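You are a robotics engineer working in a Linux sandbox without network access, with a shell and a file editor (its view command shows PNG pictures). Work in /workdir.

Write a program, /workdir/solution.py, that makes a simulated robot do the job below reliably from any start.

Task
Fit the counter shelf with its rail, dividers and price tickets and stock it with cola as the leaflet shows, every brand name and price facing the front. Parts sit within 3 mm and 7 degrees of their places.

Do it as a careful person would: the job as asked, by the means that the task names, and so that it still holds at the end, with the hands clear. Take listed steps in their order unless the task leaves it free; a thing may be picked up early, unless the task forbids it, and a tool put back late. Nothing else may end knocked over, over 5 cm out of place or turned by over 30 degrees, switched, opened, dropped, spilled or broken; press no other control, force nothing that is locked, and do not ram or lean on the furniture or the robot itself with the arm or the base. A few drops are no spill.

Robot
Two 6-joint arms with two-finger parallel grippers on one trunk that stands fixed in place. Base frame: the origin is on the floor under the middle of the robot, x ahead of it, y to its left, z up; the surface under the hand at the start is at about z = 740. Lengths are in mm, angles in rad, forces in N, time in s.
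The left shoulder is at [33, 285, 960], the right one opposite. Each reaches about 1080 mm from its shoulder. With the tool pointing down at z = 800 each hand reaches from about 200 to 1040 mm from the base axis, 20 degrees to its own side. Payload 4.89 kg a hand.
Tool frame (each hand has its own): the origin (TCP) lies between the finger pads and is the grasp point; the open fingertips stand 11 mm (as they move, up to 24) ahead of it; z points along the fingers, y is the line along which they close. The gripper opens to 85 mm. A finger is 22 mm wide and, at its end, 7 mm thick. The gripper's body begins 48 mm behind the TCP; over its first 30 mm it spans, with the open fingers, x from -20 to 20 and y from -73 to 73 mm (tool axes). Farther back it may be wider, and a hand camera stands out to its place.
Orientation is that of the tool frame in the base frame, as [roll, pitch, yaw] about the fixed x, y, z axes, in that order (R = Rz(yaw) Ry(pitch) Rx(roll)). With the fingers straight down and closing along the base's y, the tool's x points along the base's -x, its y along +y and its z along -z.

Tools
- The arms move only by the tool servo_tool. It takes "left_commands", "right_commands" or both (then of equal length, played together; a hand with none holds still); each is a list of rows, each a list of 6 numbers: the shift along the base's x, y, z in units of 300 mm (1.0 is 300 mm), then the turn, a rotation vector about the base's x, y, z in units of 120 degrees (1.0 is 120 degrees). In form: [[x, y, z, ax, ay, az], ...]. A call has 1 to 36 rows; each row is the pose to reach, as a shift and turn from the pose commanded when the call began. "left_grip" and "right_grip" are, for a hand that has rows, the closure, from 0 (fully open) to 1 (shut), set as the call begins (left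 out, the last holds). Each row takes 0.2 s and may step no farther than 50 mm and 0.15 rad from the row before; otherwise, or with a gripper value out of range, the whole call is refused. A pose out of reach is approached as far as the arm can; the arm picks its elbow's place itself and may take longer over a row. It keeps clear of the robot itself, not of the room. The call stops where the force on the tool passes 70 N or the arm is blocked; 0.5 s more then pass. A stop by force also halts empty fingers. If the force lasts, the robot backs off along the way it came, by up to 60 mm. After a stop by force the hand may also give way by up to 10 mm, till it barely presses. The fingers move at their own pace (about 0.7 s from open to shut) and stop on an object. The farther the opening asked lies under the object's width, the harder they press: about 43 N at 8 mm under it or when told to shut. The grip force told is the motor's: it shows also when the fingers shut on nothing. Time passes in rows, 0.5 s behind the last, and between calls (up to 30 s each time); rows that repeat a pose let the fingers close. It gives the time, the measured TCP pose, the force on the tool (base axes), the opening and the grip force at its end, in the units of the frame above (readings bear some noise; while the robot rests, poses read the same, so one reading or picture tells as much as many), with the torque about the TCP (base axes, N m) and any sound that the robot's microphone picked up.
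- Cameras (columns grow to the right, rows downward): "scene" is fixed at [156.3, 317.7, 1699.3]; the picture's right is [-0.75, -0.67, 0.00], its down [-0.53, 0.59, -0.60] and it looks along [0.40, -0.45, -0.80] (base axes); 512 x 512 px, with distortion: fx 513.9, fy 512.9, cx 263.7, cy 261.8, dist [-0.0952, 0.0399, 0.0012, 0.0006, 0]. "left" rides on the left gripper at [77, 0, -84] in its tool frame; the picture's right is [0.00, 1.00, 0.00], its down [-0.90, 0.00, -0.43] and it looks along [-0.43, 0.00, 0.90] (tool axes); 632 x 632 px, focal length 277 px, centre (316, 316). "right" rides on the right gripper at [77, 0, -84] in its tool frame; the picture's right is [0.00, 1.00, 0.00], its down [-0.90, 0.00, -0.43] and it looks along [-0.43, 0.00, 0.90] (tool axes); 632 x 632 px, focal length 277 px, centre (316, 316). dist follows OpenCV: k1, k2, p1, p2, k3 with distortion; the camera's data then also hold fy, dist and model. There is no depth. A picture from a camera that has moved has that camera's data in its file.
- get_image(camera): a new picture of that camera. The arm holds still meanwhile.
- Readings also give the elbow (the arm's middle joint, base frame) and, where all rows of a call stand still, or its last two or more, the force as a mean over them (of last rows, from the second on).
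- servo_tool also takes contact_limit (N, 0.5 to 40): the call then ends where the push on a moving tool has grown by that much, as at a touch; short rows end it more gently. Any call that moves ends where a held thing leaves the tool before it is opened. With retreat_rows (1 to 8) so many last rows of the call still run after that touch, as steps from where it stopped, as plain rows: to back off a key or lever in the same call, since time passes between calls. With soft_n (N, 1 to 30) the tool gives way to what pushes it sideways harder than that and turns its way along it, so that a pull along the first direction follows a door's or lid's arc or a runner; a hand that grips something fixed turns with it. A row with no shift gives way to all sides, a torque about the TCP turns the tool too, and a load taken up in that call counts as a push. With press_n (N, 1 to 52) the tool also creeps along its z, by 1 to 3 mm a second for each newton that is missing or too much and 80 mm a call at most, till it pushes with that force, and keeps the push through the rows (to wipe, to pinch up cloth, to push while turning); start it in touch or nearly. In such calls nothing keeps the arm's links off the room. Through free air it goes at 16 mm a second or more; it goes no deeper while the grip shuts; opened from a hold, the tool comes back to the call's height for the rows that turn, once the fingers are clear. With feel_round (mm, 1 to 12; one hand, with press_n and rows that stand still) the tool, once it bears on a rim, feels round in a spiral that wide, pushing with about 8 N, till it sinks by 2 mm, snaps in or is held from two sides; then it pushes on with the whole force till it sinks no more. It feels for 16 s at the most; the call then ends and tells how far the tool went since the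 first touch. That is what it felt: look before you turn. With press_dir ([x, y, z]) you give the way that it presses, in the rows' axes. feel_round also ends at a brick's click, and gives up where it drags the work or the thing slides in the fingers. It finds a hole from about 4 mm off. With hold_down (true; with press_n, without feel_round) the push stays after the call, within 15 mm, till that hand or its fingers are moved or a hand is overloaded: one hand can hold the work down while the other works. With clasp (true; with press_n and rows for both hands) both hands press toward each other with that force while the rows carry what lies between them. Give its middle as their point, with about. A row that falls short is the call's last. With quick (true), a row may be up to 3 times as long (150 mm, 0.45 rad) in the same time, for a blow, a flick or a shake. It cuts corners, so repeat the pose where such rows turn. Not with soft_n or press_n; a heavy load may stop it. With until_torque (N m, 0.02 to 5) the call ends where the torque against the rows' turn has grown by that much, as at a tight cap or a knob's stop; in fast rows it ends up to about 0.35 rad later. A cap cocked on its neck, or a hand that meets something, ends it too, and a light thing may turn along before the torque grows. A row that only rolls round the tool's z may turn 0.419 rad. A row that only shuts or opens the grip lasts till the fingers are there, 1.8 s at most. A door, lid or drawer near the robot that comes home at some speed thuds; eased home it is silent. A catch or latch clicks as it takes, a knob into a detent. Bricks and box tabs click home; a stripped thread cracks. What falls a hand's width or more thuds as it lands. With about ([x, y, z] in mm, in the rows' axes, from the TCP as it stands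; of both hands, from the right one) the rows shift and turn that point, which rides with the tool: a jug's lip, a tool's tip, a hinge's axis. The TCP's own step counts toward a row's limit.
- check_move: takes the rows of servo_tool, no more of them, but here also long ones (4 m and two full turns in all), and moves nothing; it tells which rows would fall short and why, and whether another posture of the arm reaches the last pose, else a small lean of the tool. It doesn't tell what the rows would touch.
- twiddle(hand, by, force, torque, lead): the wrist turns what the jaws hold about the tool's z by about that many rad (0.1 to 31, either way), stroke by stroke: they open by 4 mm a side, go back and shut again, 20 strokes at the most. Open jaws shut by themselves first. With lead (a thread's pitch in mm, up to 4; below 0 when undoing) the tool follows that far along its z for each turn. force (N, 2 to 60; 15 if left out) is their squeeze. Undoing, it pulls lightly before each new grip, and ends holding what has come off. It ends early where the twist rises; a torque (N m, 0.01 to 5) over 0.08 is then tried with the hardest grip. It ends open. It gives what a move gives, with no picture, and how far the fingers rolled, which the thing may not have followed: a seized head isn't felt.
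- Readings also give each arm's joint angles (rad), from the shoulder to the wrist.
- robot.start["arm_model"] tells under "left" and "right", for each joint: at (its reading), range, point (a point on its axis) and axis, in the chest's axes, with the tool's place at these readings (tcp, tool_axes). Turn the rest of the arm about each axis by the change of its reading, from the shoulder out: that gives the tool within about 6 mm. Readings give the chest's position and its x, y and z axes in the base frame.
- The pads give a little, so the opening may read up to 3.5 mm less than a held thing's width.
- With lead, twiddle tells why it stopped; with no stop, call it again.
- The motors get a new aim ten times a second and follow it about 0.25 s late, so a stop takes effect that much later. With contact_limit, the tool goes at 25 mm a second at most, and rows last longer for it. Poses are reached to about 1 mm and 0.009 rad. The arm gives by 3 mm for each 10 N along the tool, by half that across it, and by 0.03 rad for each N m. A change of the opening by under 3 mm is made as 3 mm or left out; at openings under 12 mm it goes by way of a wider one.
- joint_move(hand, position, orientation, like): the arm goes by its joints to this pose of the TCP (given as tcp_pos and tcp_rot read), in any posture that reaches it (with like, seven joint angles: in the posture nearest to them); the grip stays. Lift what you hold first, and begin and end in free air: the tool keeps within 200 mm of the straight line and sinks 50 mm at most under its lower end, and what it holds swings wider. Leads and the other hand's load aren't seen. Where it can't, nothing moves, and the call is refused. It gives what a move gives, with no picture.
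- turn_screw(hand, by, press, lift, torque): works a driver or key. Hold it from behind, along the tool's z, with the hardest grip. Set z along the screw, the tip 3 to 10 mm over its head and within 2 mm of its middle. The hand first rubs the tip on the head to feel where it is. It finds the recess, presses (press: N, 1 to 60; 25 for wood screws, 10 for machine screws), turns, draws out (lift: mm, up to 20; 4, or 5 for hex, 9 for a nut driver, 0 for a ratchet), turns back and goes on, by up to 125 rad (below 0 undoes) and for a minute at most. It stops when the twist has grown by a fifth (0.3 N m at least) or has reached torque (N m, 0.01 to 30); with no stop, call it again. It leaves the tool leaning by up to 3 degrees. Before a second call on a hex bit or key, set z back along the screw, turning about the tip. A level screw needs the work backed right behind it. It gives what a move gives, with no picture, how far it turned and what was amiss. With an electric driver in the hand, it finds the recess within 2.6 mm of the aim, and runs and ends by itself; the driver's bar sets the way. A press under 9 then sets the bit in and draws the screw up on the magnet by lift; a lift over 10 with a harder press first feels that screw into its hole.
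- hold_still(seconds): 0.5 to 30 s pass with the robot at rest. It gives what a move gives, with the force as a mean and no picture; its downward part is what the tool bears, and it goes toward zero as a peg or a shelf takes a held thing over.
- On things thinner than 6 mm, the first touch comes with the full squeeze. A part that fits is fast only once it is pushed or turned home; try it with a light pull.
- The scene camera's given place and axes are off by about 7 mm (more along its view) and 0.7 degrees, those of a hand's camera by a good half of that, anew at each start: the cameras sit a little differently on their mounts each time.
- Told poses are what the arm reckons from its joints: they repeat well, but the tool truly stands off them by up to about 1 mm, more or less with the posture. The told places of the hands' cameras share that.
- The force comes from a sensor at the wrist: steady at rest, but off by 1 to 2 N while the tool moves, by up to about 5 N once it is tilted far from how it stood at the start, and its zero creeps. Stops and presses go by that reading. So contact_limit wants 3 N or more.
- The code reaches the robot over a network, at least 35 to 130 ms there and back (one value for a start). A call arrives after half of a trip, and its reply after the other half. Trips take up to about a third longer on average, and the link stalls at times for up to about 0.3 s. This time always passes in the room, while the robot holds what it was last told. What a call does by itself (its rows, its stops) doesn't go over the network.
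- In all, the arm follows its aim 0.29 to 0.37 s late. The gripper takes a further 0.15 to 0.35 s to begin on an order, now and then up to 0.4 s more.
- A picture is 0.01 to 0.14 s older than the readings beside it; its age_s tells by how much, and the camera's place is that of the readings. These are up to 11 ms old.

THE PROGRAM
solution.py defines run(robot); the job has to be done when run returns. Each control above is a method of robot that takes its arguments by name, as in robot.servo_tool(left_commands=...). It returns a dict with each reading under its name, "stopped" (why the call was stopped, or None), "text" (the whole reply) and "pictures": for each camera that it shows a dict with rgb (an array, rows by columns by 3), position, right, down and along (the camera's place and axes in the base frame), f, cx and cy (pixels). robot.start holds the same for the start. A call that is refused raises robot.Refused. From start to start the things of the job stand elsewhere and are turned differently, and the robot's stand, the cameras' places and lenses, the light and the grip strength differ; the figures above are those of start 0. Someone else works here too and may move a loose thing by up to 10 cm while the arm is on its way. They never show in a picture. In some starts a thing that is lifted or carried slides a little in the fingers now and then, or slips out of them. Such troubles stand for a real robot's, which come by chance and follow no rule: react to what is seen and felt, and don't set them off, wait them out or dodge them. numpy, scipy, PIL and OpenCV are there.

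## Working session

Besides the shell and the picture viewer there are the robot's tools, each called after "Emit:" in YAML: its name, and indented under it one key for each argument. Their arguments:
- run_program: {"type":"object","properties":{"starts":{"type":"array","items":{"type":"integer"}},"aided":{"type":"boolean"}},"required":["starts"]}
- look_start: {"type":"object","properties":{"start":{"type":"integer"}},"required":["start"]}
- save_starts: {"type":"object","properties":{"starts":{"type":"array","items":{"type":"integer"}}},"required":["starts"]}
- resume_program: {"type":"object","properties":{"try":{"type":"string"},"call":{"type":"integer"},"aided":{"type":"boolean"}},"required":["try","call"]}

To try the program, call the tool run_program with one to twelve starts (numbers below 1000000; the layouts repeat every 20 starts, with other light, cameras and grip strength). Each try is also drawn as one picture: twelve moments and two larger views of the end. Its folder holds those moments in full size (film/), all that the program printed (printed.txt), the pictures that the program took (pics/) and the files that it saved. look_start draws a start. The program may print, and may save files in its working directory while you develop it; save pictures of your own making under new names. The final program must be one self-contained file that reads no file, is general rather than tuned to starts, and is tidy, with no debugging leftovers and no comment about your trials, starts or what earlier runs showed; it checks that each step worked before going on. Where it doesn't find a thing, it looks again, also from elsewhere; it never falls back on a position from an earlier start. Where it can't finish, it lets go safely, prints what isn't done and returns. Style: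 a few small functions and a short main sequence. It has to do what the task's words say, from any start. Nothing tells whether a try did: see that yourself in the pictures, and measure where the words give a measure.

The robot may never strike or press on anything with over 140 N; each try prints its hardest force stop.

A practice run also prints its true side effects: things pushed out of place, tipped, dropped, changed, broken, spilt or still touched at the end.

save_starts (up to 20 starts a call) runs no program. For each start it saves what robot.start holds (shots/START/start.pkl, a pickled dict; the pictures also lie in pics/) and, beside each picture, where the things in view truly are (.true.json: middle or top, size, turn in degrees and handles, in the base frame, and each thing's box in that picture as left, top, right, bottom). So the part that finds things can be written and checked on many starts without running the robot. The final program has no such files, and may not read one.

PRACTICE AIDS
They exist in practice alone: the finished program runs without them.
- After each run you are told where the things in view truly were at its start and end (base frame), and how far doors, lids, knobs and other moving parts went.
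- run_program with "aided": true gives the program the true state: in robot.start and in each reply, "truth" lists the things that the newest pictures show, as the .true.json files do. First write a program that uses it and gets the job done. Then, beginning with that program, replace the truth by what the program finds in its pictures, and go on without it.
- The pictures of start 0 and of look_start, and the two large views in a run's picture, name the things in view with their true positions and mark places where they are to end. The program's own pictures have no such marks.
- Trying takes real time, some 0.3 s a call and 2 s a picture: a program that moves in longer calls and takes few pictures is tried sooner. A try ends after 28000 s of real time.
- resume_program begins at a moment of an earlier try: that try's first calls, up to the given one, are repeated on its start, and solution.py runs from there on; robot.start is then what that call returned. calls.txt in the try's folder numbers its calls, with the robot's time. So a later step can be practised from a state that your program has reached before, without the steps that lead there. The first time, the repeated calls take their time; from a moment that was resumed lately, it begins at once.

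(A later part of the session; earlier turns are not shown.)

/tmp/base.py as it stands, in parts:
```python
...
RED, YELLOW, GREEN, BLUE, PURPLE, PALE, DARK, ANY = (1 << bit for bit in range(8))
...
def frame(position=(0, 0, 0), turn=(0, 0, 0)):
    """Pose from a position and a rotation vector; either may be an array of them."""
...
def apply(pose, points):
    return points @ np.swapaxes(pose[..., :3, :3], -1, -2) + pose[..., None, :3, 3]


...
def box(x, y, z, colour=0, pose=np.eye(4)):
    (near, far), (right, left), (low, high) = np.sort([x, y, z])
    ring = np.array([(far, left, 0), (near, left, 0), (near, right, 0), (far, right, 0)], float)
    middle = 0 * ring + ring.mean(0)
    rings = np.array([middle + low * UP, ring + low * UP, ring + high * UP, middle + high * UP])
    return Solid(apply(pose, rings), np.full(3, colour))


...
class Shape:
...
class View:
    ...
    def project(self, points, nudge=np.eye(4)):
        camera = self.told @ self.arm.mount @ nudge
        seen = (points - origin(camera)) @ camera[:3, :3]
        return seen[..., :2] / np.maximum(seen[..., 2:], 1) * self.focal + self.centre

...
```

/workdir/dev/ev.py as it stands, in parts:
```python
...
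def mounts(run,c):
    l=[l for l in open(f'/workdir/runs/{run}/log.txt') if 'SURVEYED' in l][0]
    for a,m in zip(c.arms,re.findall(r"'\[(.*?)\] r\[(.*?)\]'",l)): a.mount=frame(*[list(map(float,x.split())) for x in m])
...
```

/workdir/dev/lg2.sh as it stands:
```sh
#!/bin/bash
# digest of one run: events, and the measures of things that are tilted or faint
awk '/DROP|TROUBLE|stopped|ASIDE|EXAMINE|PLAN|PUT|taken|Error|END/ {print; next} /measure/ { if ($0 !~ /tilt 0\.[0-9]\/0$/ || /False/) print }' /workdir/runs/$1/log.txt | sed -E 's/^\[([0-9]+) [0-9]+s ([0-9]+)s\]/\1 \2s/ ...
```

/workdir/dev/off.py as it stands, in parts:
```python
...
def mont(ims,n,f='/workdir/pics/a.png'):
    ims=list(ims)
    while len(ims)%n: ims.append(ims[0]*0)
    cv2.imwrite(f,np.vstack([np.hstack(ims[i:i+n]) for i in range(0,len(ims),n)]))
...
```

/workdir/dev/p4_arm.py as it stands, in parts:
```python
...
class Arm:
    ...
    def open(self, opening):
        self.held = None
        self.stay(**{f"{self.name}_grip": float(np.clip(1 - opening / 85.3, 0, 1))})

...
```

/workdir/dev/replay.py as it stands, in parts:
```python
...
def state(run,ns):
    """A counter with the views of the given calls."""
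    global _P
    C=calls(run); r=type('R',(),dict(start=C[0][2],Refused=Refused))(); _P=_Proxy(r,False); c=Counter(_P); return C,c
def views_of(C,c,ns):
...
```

View /workdir/pics/a.png

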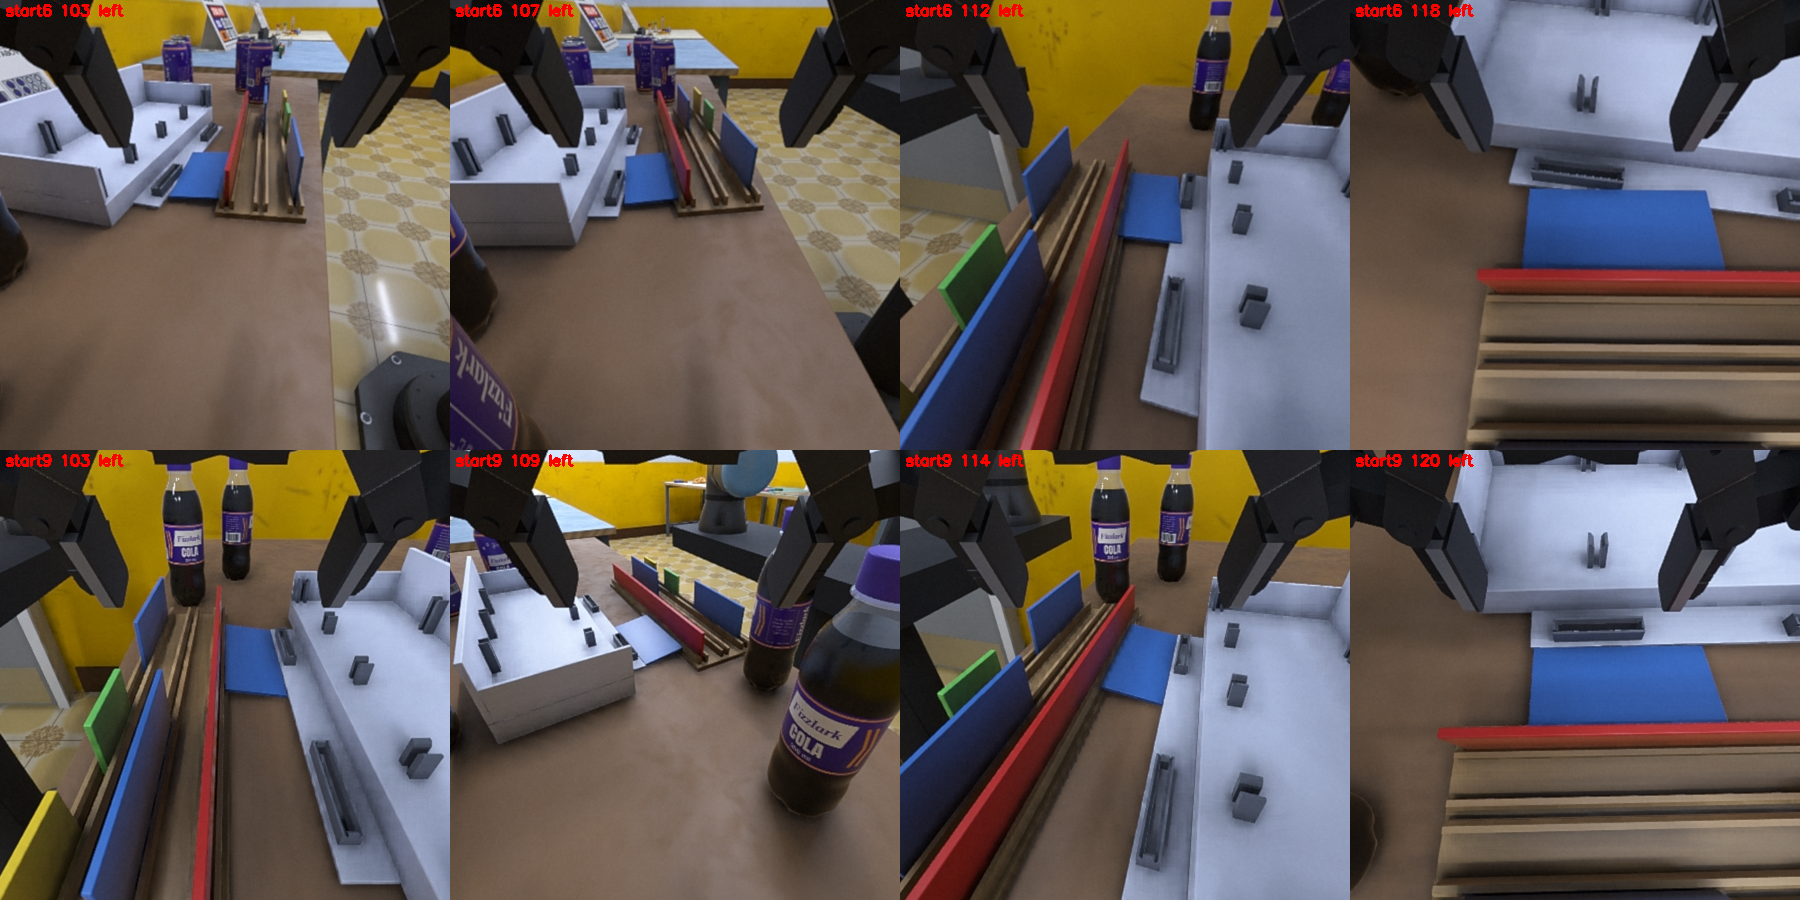

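```bash
cd /workdir && echo == 2; dev/lg2.sh 016_start2 150 | head -44 | grep -v taken; echo == 6;  dev/lg2.sh 016_start6 150 | awk '/DROP bottle/{f=1} f' | grep -v "measure div" | head -40
```

```text
== 2
43 164s PLAN divider [496.9 43.6 778 ] r[0 0 95.9] ('left', 'tilts 0 0', 4.0, '[697.4 -14.1 800 ] r[-0 -0 -180]')
52 199s DROP divider [575.3 18.9 857.9] r[0 0.4 130.8]
54 202s TROUBLE the divider slipped out support 0.76
99 313s measure divider 0.69 [579.7 19.8 795.4] r[3 -6.3 -43.8] [0.69, 0.68, 0.19, 0.19] 14 ERR [-0.3 -0.2 0.4] yaw -0.0 tilt 6.8/7
99 315s PLAN divider [579.7 19.8 795.4] r[3 -6.3 -43.8] ('right', 'tilts 6 0', 4.0, '[697.5 -14.2 800 ] r[0 0 0]')
128 383s PUT divider [0.48]
128 394s PLAN can [872.4 -285.7 807 ] r[0 0 136.2] ('right', 'tilts 0 0', 53.0, '[727.3 -142.9 837 ] r[0 0 0]')
138 439s DROP can [872.1 -286 914.2] r[0.3 -0.2 136.2]
140 441s TROUBLE the can slipped out support 0.68
185 531s measure can 0.30 [966 -280.8 813.4] r[-19.5 17.2 131.2] [0.0, 0.3, 0.0, 0.0] lead 1 14 ERR [36 -4.8 12.4] yaw -10.9 tilt 20.6/47
185 531s EXAMINE can
196 564s measure can False [966 -280.8 813.4] r[-19.5 17.2 131.2] [0.14, 0.16, 0.0, 0.15] 3 ERR [36 -4.8 12.4] yaw -10.9 tilt 20.6/47
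196 564s TROUBLE the can has moved support 0.20
239 658s measure can 0.67 [928.8 -276.6 804 ] r[44.2 30 124.1] [0.26, 0.67, 0.24, 0.23] lead 16 14 ERR [-1.2 -0.6 3 ] yaw -20.8 tilt 42.9/47
239 658s EXAMINE can
251 694s measure can 0.63 [929.9 -277.1 801 ] r[49.3 31.5 123.1] [0.61, 0.63, 0.12, 0.12] lead 21 3 ERR [-0.1 -1.1 -0 ] yaw -22.0 tilt 46.9/47
251 694s PLAN can [929.9 -277.1 801 ] r[49.3 31.5 123.1] None
251 696s PLAN can [929.9 -277.1 801 ] r[49.3 31.5 123.1] ('right', 'tilts 13 59', 53.0, '[800.2 -465.3 807 ] r[0 0 150]')
266 731s measure can 0.59 [788.5 -465.6 831.8] r[0.2 -0.2 149.9] [0.59, 0.55] lead 44 2 ERR [-0.5 -0.6 -0.2] yaw -1.1 tilt 0.2/1
277 749s ASIDE can
277 750s PLAN can [659.8 -361.1 807 ] r[0 0 20] ('right', 'tilts 0 0', 53.0, '[727.5 -143.1 837 ] r[0 0 0]')
299 798s PUT can [0.27]
299 808s PLAN bottle [872.8 122.5 838 ] r[-0 -0 137] ('left', 'tilts 15 15', 30.0, '[727.8 -56.9 868 ] r[0 0 0]')
311 853s DROP bottle [861.4 106.7 972.7] r[-0.3 5.7 149 ]
313 856s TROUBLE the bottle slipped out support 0.54
361 968s measure bottle 0.30 [908.4 -37.7 767.1] r[89 -13.3 1.7] [0.33, 0.35, 0.3, 0.3] lead 62 14 ERR [-0.6 0.3 2.1] yaw -98.4 tilt 90.0/91
361 972s EXAMINE bottle
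372 1010s measure bottle 0.29 [909.6 -37.1 767.1] r[88.8 -14.6 3.5] [0.38, 0.39, 0.29, 0.29] lead 30 3 ERR [0.6 0.9 2.1] yaw -98.1 tilt 90.0/91
372 1011s PLAN bottle [909.6 -37.1 767.1] r[88.8 -14.6 3.5] None
372 1014s PLAN bottle [909.6 -37.1 767.1] r[88.8 -14.6 3.5] ('right', 'tilts 46 45', 55.0, '[830.2 -105.3 838 ] r[0 0 90]')
387 1051s measure bottle 0.22 [823 -102.3 864 ] r[-7.9 -8.4 89.8] [0.13, 0.22] lead 1 2 ERR [-4 2.7 -0 ] yaw 4.1 tilt 10.3/14
389 1058s ASIDE bottle
389 1069s PLAN bottle [823 -102.3 864 ] r[-7.9 -8.4 89.8] ('right', 'tilts 45 34', 55.0, '[727.6 -57.1 868 ] r[0 0 0]')
396 1130s measure bottle 0.27 [713.7 -59.5 947 ] r[-2.7 -0 -2.1] [0.18, 0.27] lead 31 2 ERR [0.7 1.5 -0 ] yaw 1.9 tilt 2.7/3
405 1152s PUT bottle [0.64]
405 1153s PLAN yellow ticket [485 -190.8 773 ] r[-0 0 6.2] ('right', 'tilts 0 0', 56.0, '[597.8 -14.1 771 ] r[0 0 0]')
== 6
535 1279s DROP bottle [729.2 251.2 947.5] r[-0.1 0 -66.2]
537 1283s TROUBLE the bottle slipped out support 0.43
584 1392s measure bottle 0.41 [626.6 265.7 767.1] r[-27.3 -93.1 65.2] [0.46, 0.47, 0.4, 0.41] lead 50 14 ERR [0.6 -0.3 2.1] yaw 92.9 tilt 90.0/91
584 1393s EXAMINE bottle
598 1437s measure bottle 0.33 [627.4 266.2 767 ] r[-41 -91.1 76.2] [0.36, 0.39, 0.29, 0.33] lead 3 3 ERR [1.4 0.2 2 ] yaw 92.5 tilt 90.0/91
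598 1438s PLAN bottle [627.4 266.2 767 ] r[-41 -91.1 76.2] ('right', 'tilts 30 59', 55.0, '[777.6 42.3 868 ] r[0 0 -0]')
609 1459s TROUBLE the fingers missed the bottle support 0.42
655 1553s measure bottle 0.43 [627 265.1 767 ] r[-27.6 -93.1 65.5] [0.49, 0.48, 0.43, 0.43] lead 52 14 ERR [1 -0.9 2 ] yaw 93.0 tilt 90.0/91
655 1553s EXAMINE bottle
669 1589s measure bottle 0.32 [627.6 265.6 767.1] r[-27.5 -93.1 65.6] [0.37, 0.36, 0.32, 0.32] lead 4 3 ERR [1.6 -0.4 2.1] yaw 93.0 tilt 90.0/91
669 1590s PLAN bottle [627.6 265.6 767.1] r[-27.5 -93.1 65.6] ('right', 'tilts 45 45', 55.0, '[777.5 42.3 868 ] r[0 0 -0]')
680 1613s TROUBLE the fingers missed the bottle support 0.48
726 1707s measure bottle 0.42 [627.3 264.9 767 ] r[-27 -93.2 65.4] [0.45, 0.46, 0.4, 0.42] lead 52 14 ERR [0.3 -0.1 2 ] yaw 93.2 tilt 90.0/91
726 1707s EXAMINE bottle
740 1742s measure bottle 0.34 [627.6 265.1 767.1] r[-29.6 -93 67.6] [0.4, 0.39, 0.33, 0.34] lead 5 3 ERR [0.6 0.1 2.1] yaw 93.2 tilt 90.0/91
740 1743s PLAN bottle [627.6 265.1 767.1] r[-29.6 -93 67.6] ('right', 'tilts 32 60', 55.0, '[777.5 42.3 868 ] r[0 0 -0]')
751 1766s taken [627.8 264.5 767.1] r[-29.6 -92.9 67.6] 0.34 51.7 ERR [0.8 -0.5 2.1] yaw 93.1 tilt 90.0/91
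756 1781s measure bottle 0.22 [766.3 43.3 946.4] r[-0 -0.1 -2.9] [0.22, 0.24] lead 40 2 ERR [1.3 -0.7 -1.6] yaw -3.9 tilt 0.1/1
768 1804s PUT bottle [0.62]
768 1806s PLAN yellow ticket [533.6 -197.2 773 ] r[-0 0 7.6] ('right', 'tilts 0 0', 56.0, '[647.8 84.9 771 ] r[0 0 0]')
777 1823s taken [533.6 -197.1 773 ] r[-0 0 7.6] 0.81 56.0 ERR [-0.4 -0.1 0 ] yaw -0.4 tilt 0.0/0
778 1829s DROP yellow ticket [533.6 -197.4 860.9] r[-0.1 0.2 7.5]
780 1833s TROUBLE the yellow ticket slipped out support 0.81
825 1943s PLAN yellow ticket [549 -158.1 773 ] r[0 -0 6.5] ('right', 'tilts 0 0', 56.0, '[647.5 85.3 771 ] r[0 0 -0]')
832 1973s taken [549 -157.9 773 ] r[0 -0 6.4] 0.81 56.0 ERR [0 0.1 0 ] yaw 0.4 tilt 0.0/0
848 2008s PUT yellow ticket [0.1]
895 2144s END
```

```bash
cd /workdir && echo == 8; dev/lg2.sh 016_start8 150 | grep -v taken; echo == 9;  dev/lg2.sh 016_start9 150 | awk '/DROP bottle/{f=1} f' | grep -v -E "measure div|taken" | head -30
```

```text
== 8
44 168s PLAN divider [500.3 141.7 778 ] r[0 0 89.9] ('left', 'tilts 0 0', 4.0, '[697.5 135.4 800 ] r[-0 -0 -180]')
53 203s DROP divider [528.4 140.8 857.9] r[0 -0.2 103.5]
55 206s TROUBLE the divider slipped out support 0.80
100 324s PLAN divider [535.4 140.6 822.9] r[-0.1 -0.2 106.8] ('left', 'tilts 0 0', 4.0, '[697.4 135.3 800 ] r[-0 -0 -180]')
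128 393s PUT divider [0.56]
128 398s PLAN can [808.4 -180.9 807 ] r[0 0 82.4] ('right', 'tilts 0 0', 53.0, '[727.5 6.5 837 ] r[0 0 0.1]')
138 424s DROP can [808.3 -180.4 887.8] r[0.1 0.1 82.3]
140 427s TROUBLE the can slipped out support 0.69
188 526s measure can 0.19 [901.9 -168.9 765.8] r[51.7 81 61.2] [0.21, 0.22, 0.15, 0.19] lead 0 14 ERR [8.9 1.1 -1.2] yaw 92.0 tilt 90.0/90
188 527s measure can False [897.8 -191.2 771.8] r[-26.9 87.1 26.9] [0.16, 0.16, 0.12, 0.13] 14 ERR [4.8 -21.2 4.8] yaw 32.8 tilt 90.0/90
188 535s measure can 0.39 [894.9 -169.6 765.7] r[52 80.7 60.5] [0.4, 0.38, 0.39, 0.39] lead 31 14 ERR [1.9 0.4 -1.3] yaw 91.3 tilt 90.0/90
188 539s EXAMINE can
200 580s measure can 0.44 [893.2 -168.6 765.8] r[52.8 79.8 59.4] [0.52, 0.39, 0.43, 0.44] lead 25 3 ERR [0.2 1.4 -1.2] yaw 89.9 tilt 90.0/90
200 581s PLAN can [893.2 -168.6 765.8] r[52.8 79.8 59.4] None
200 581s PLAN can [893.2 -168.6 765.8] r[52.8 79.8 59.4] None
200 582s PLAN can [893.2 -168.6 765.8] r[52.8 79.8 59.4] None
200 582s EXAMINE can
214 605s measure can 0.45 [893.1 -168.7 765.8] r[52.9 79.8 59.5] [0.46, 0.49, 0.44, 0.45] lead 26 3 ERR [0.1 1.3 -1.2] yaw 89.9 tilt 90.0/90
214 605s PLAN can [893.1 -168.7 765.8] r[52.9 79.8 59.5] None
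214 606s PLAN can [587.7 -225.8 807 ] r[-0 0 11] ('right', 'tilts 0 0', 53.0, '[727.5 6.3 837 ] r[0 0 0]')
237 654s PUT can [0.24]
237 823s PLAN bottle [827.6 -43.7 838 ] r[0 -0 -55.2] None
237 823s PLAN bottle [653 362.9 838 ] r[0 -0 51.7] ('left', 'tilts 0 0', 30.0, '[727.1 92.3 868 ] r[0 0 0]')
247 861s DROP bottle [652.9 363.8 892.7] r[-0.2 0.1 51.7]
249 863s TROUBLE the bottle slipped out support 0.53
296 958s measure can 0.41 [894.3 -170.1 765.8] r[51.5 80.8 59.6] [0.41, 0.41, 0.4, 0.41] lead 28 14 ERR [1.3 -0.1 -1.2] yaw 91.0 tilt 90.0/90
296 1135s PLAN bottle [827.8 -43.6 838 ] r[0 -0 -55.2] None
296 1135s PLAN bottle [655.4 363.5 838 ] r[0 0 52.2] ('left', 'tilts 0 0', 30.0, '[727.5 92.4 868 ] r[0 0 0]')
320 1211s PUT bottle [0.24]
320 1212s PLAN yellow ticket [464 -90 773] r[0 0 -0.1] ('left', 'tilts 0 0', 56.0, '[597.6 135.3 771 ] r[0 0 0]')
328 1232s DROP yellow ticket [463.3 -90.9 831.5] r[-0 0.1 0.1]
330 1236s TROUBLE the yellow ticket slipped out support 0.81
375 1328s measure can 0.40 [894.4 -169.9 765.8] r[51.5 80.7 59.6] [0.4, 0.41, 0.4, 0.39] lead 28 14 ERR [1.4 0.1 -1.2] yaw 90.9 tilt 90.0/90
375 1359s PLAN yellow ticket [464 -92.1 773 ] r[0 0 0.2] ('right', 'tilts 0 0', 56.0, '[597.6 135.3 771 ] r[0 0 0]')
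402 1431s PUT yellow ticket [0.24]
448 1518s measure can 0.39 [894 -169.3 765.8] r[52.3 80.4 60.3] [0.42, 0.43, 0.39, 0.38] lead 29 14 ERR [1 0.7 -1.2] yaw 90.9 tilt 90.0/90
450 1566s END
== 9
554 1410s DROP bottle [771.1 -4.6 913.6] r[0.1 -0.2 136.7]
556 1413s TROUBLE the bottle slipped out support 0.54
600 1511s PLAN bottle [772.3 -7.2 838 ] r[-0 -0 133.8] ('left', 'tilts 0 0', 30.0, '[677.9 -55.5 868 ] r[0 0 0.1]')
625 1595s PUT bottle [0.21]
625 1597s PLAN yellow ticket [395.8 -241 773 ] r[-0 0 -0.9] ('right', 'tilts 0 0', 56.0, '[547.5 -12.7 771 ] r[0 0 0.1]')
635 1620s DROP yellow ticket [411.3 -215.8 861.1] r[-0.1 0 -0.5]
637 1623s TROUBLE the yellow ticket slipped out support 0.79
685 1742s PLAN yellow ticket [415.1 -209.1 773 ] r[0 0 -0.1] ('left', 'tilts 0 0', 56.0, '[547.8 -12.7 771 ] r[0 0 0.1]')
710 1812s PUT yellow ticket [0.21]
757 1939s END
```

```bash
cd /workdir && cat > dev/t29.py <<'E'
exec(open("/workdir/dev/ev.py").read())
run='016_start6'; C,c=state(run,None); mounts(run,c); V=views_of(C,c,[6,13,103,107,118])[2:]
rk=frame([552,-53,740],[0,0,7.3]); ims=[]
def sol():
    yield box((-48,48),(-180,180),(0,8),ANY)
    for x in (-36,0,36):
        for s in (-1,1): yield box((x+s*3.3,x+s*7.3),(-180,180),(8,20),ANY)
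R=Shape(*sol())
for v in V:
    px=v.project(apply(rk,np.array([[0,170,10.]])))[0]; z=6 if v.n<118 else 3
    im=cv2.resize(v.raw,None,fx=z,fy=z,interpolation=cv2.INTER_CUBIC)
    for lo,hi in zip(R.low,R.high):
        q=v.project(apply(rk,np.array([[lo[0],hi[1],lo[2]],[lo[0],hi[1],hi[2]],[hi[0],hi[1],hi[2]],[hi[0],hi[1],lo[2]]])))
        cv2.polylines(im,[((q+.5)*z).astype(int)],True,(0,255,0),1)
    ims.append(cv2.getRectSubPix(im,(660,560),tuple(map(float,px*z)))[::-1,::-1,::-1])
mont(ims,3)
E
python dev/t29.py
```

```text
(no output)
```

View /workdir/pics/a.png

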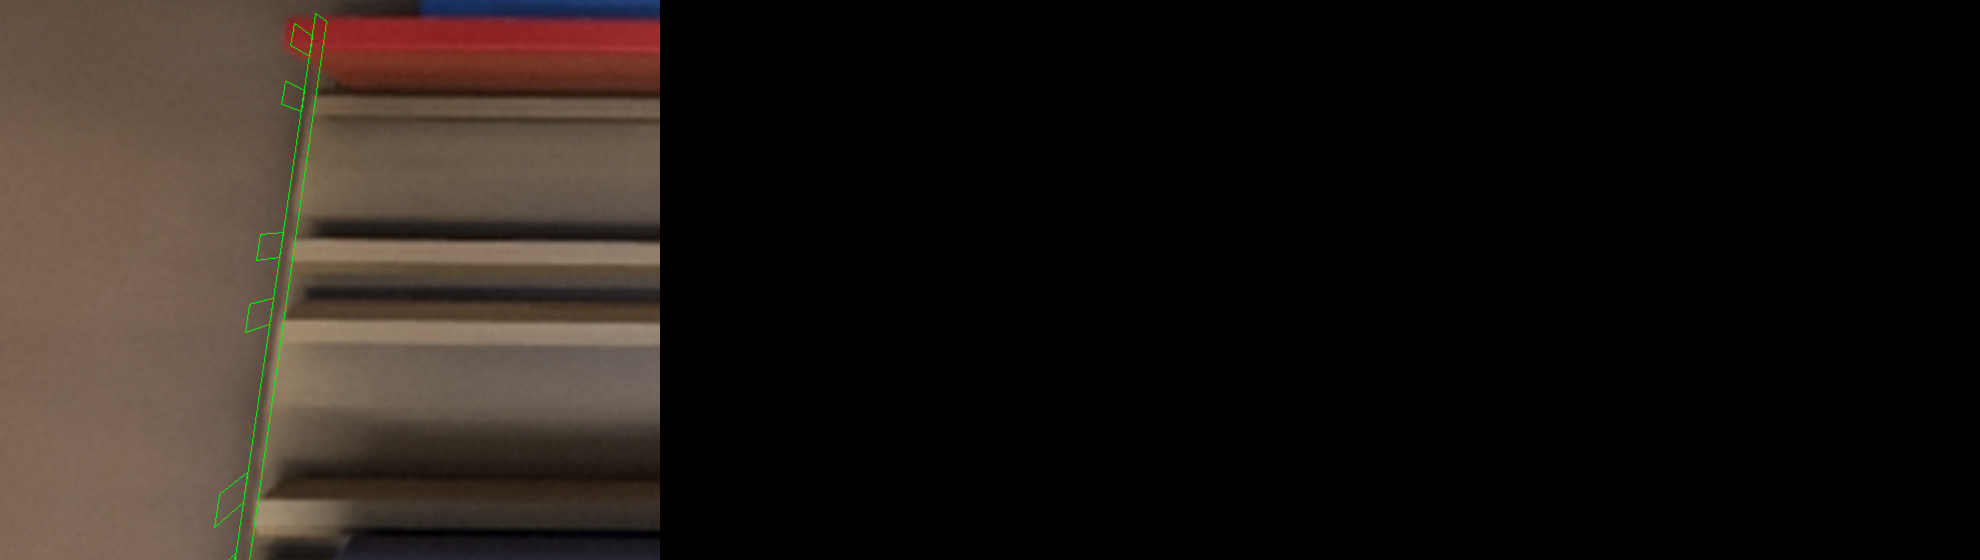

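```bash
cd /workdir && sed -i 's/V=views_of(C,c,\[6,13,103,107,118\])\[2:\]/V=views_of(C,c,[[i for i,x in enumerate(C) if x[0]=="get_image"][0],103,107])[1:]/; s/(x+s\*3.3,x+s\*7.3),(-180,180)/(x+s*4,x+s*8),(-173,173)/; s/mont(ims,3)/mont(ims,2)/; s/(660,560)/(700,400)/' dev/t29.py && python dev/t29.py
```

```text
(no output)
```

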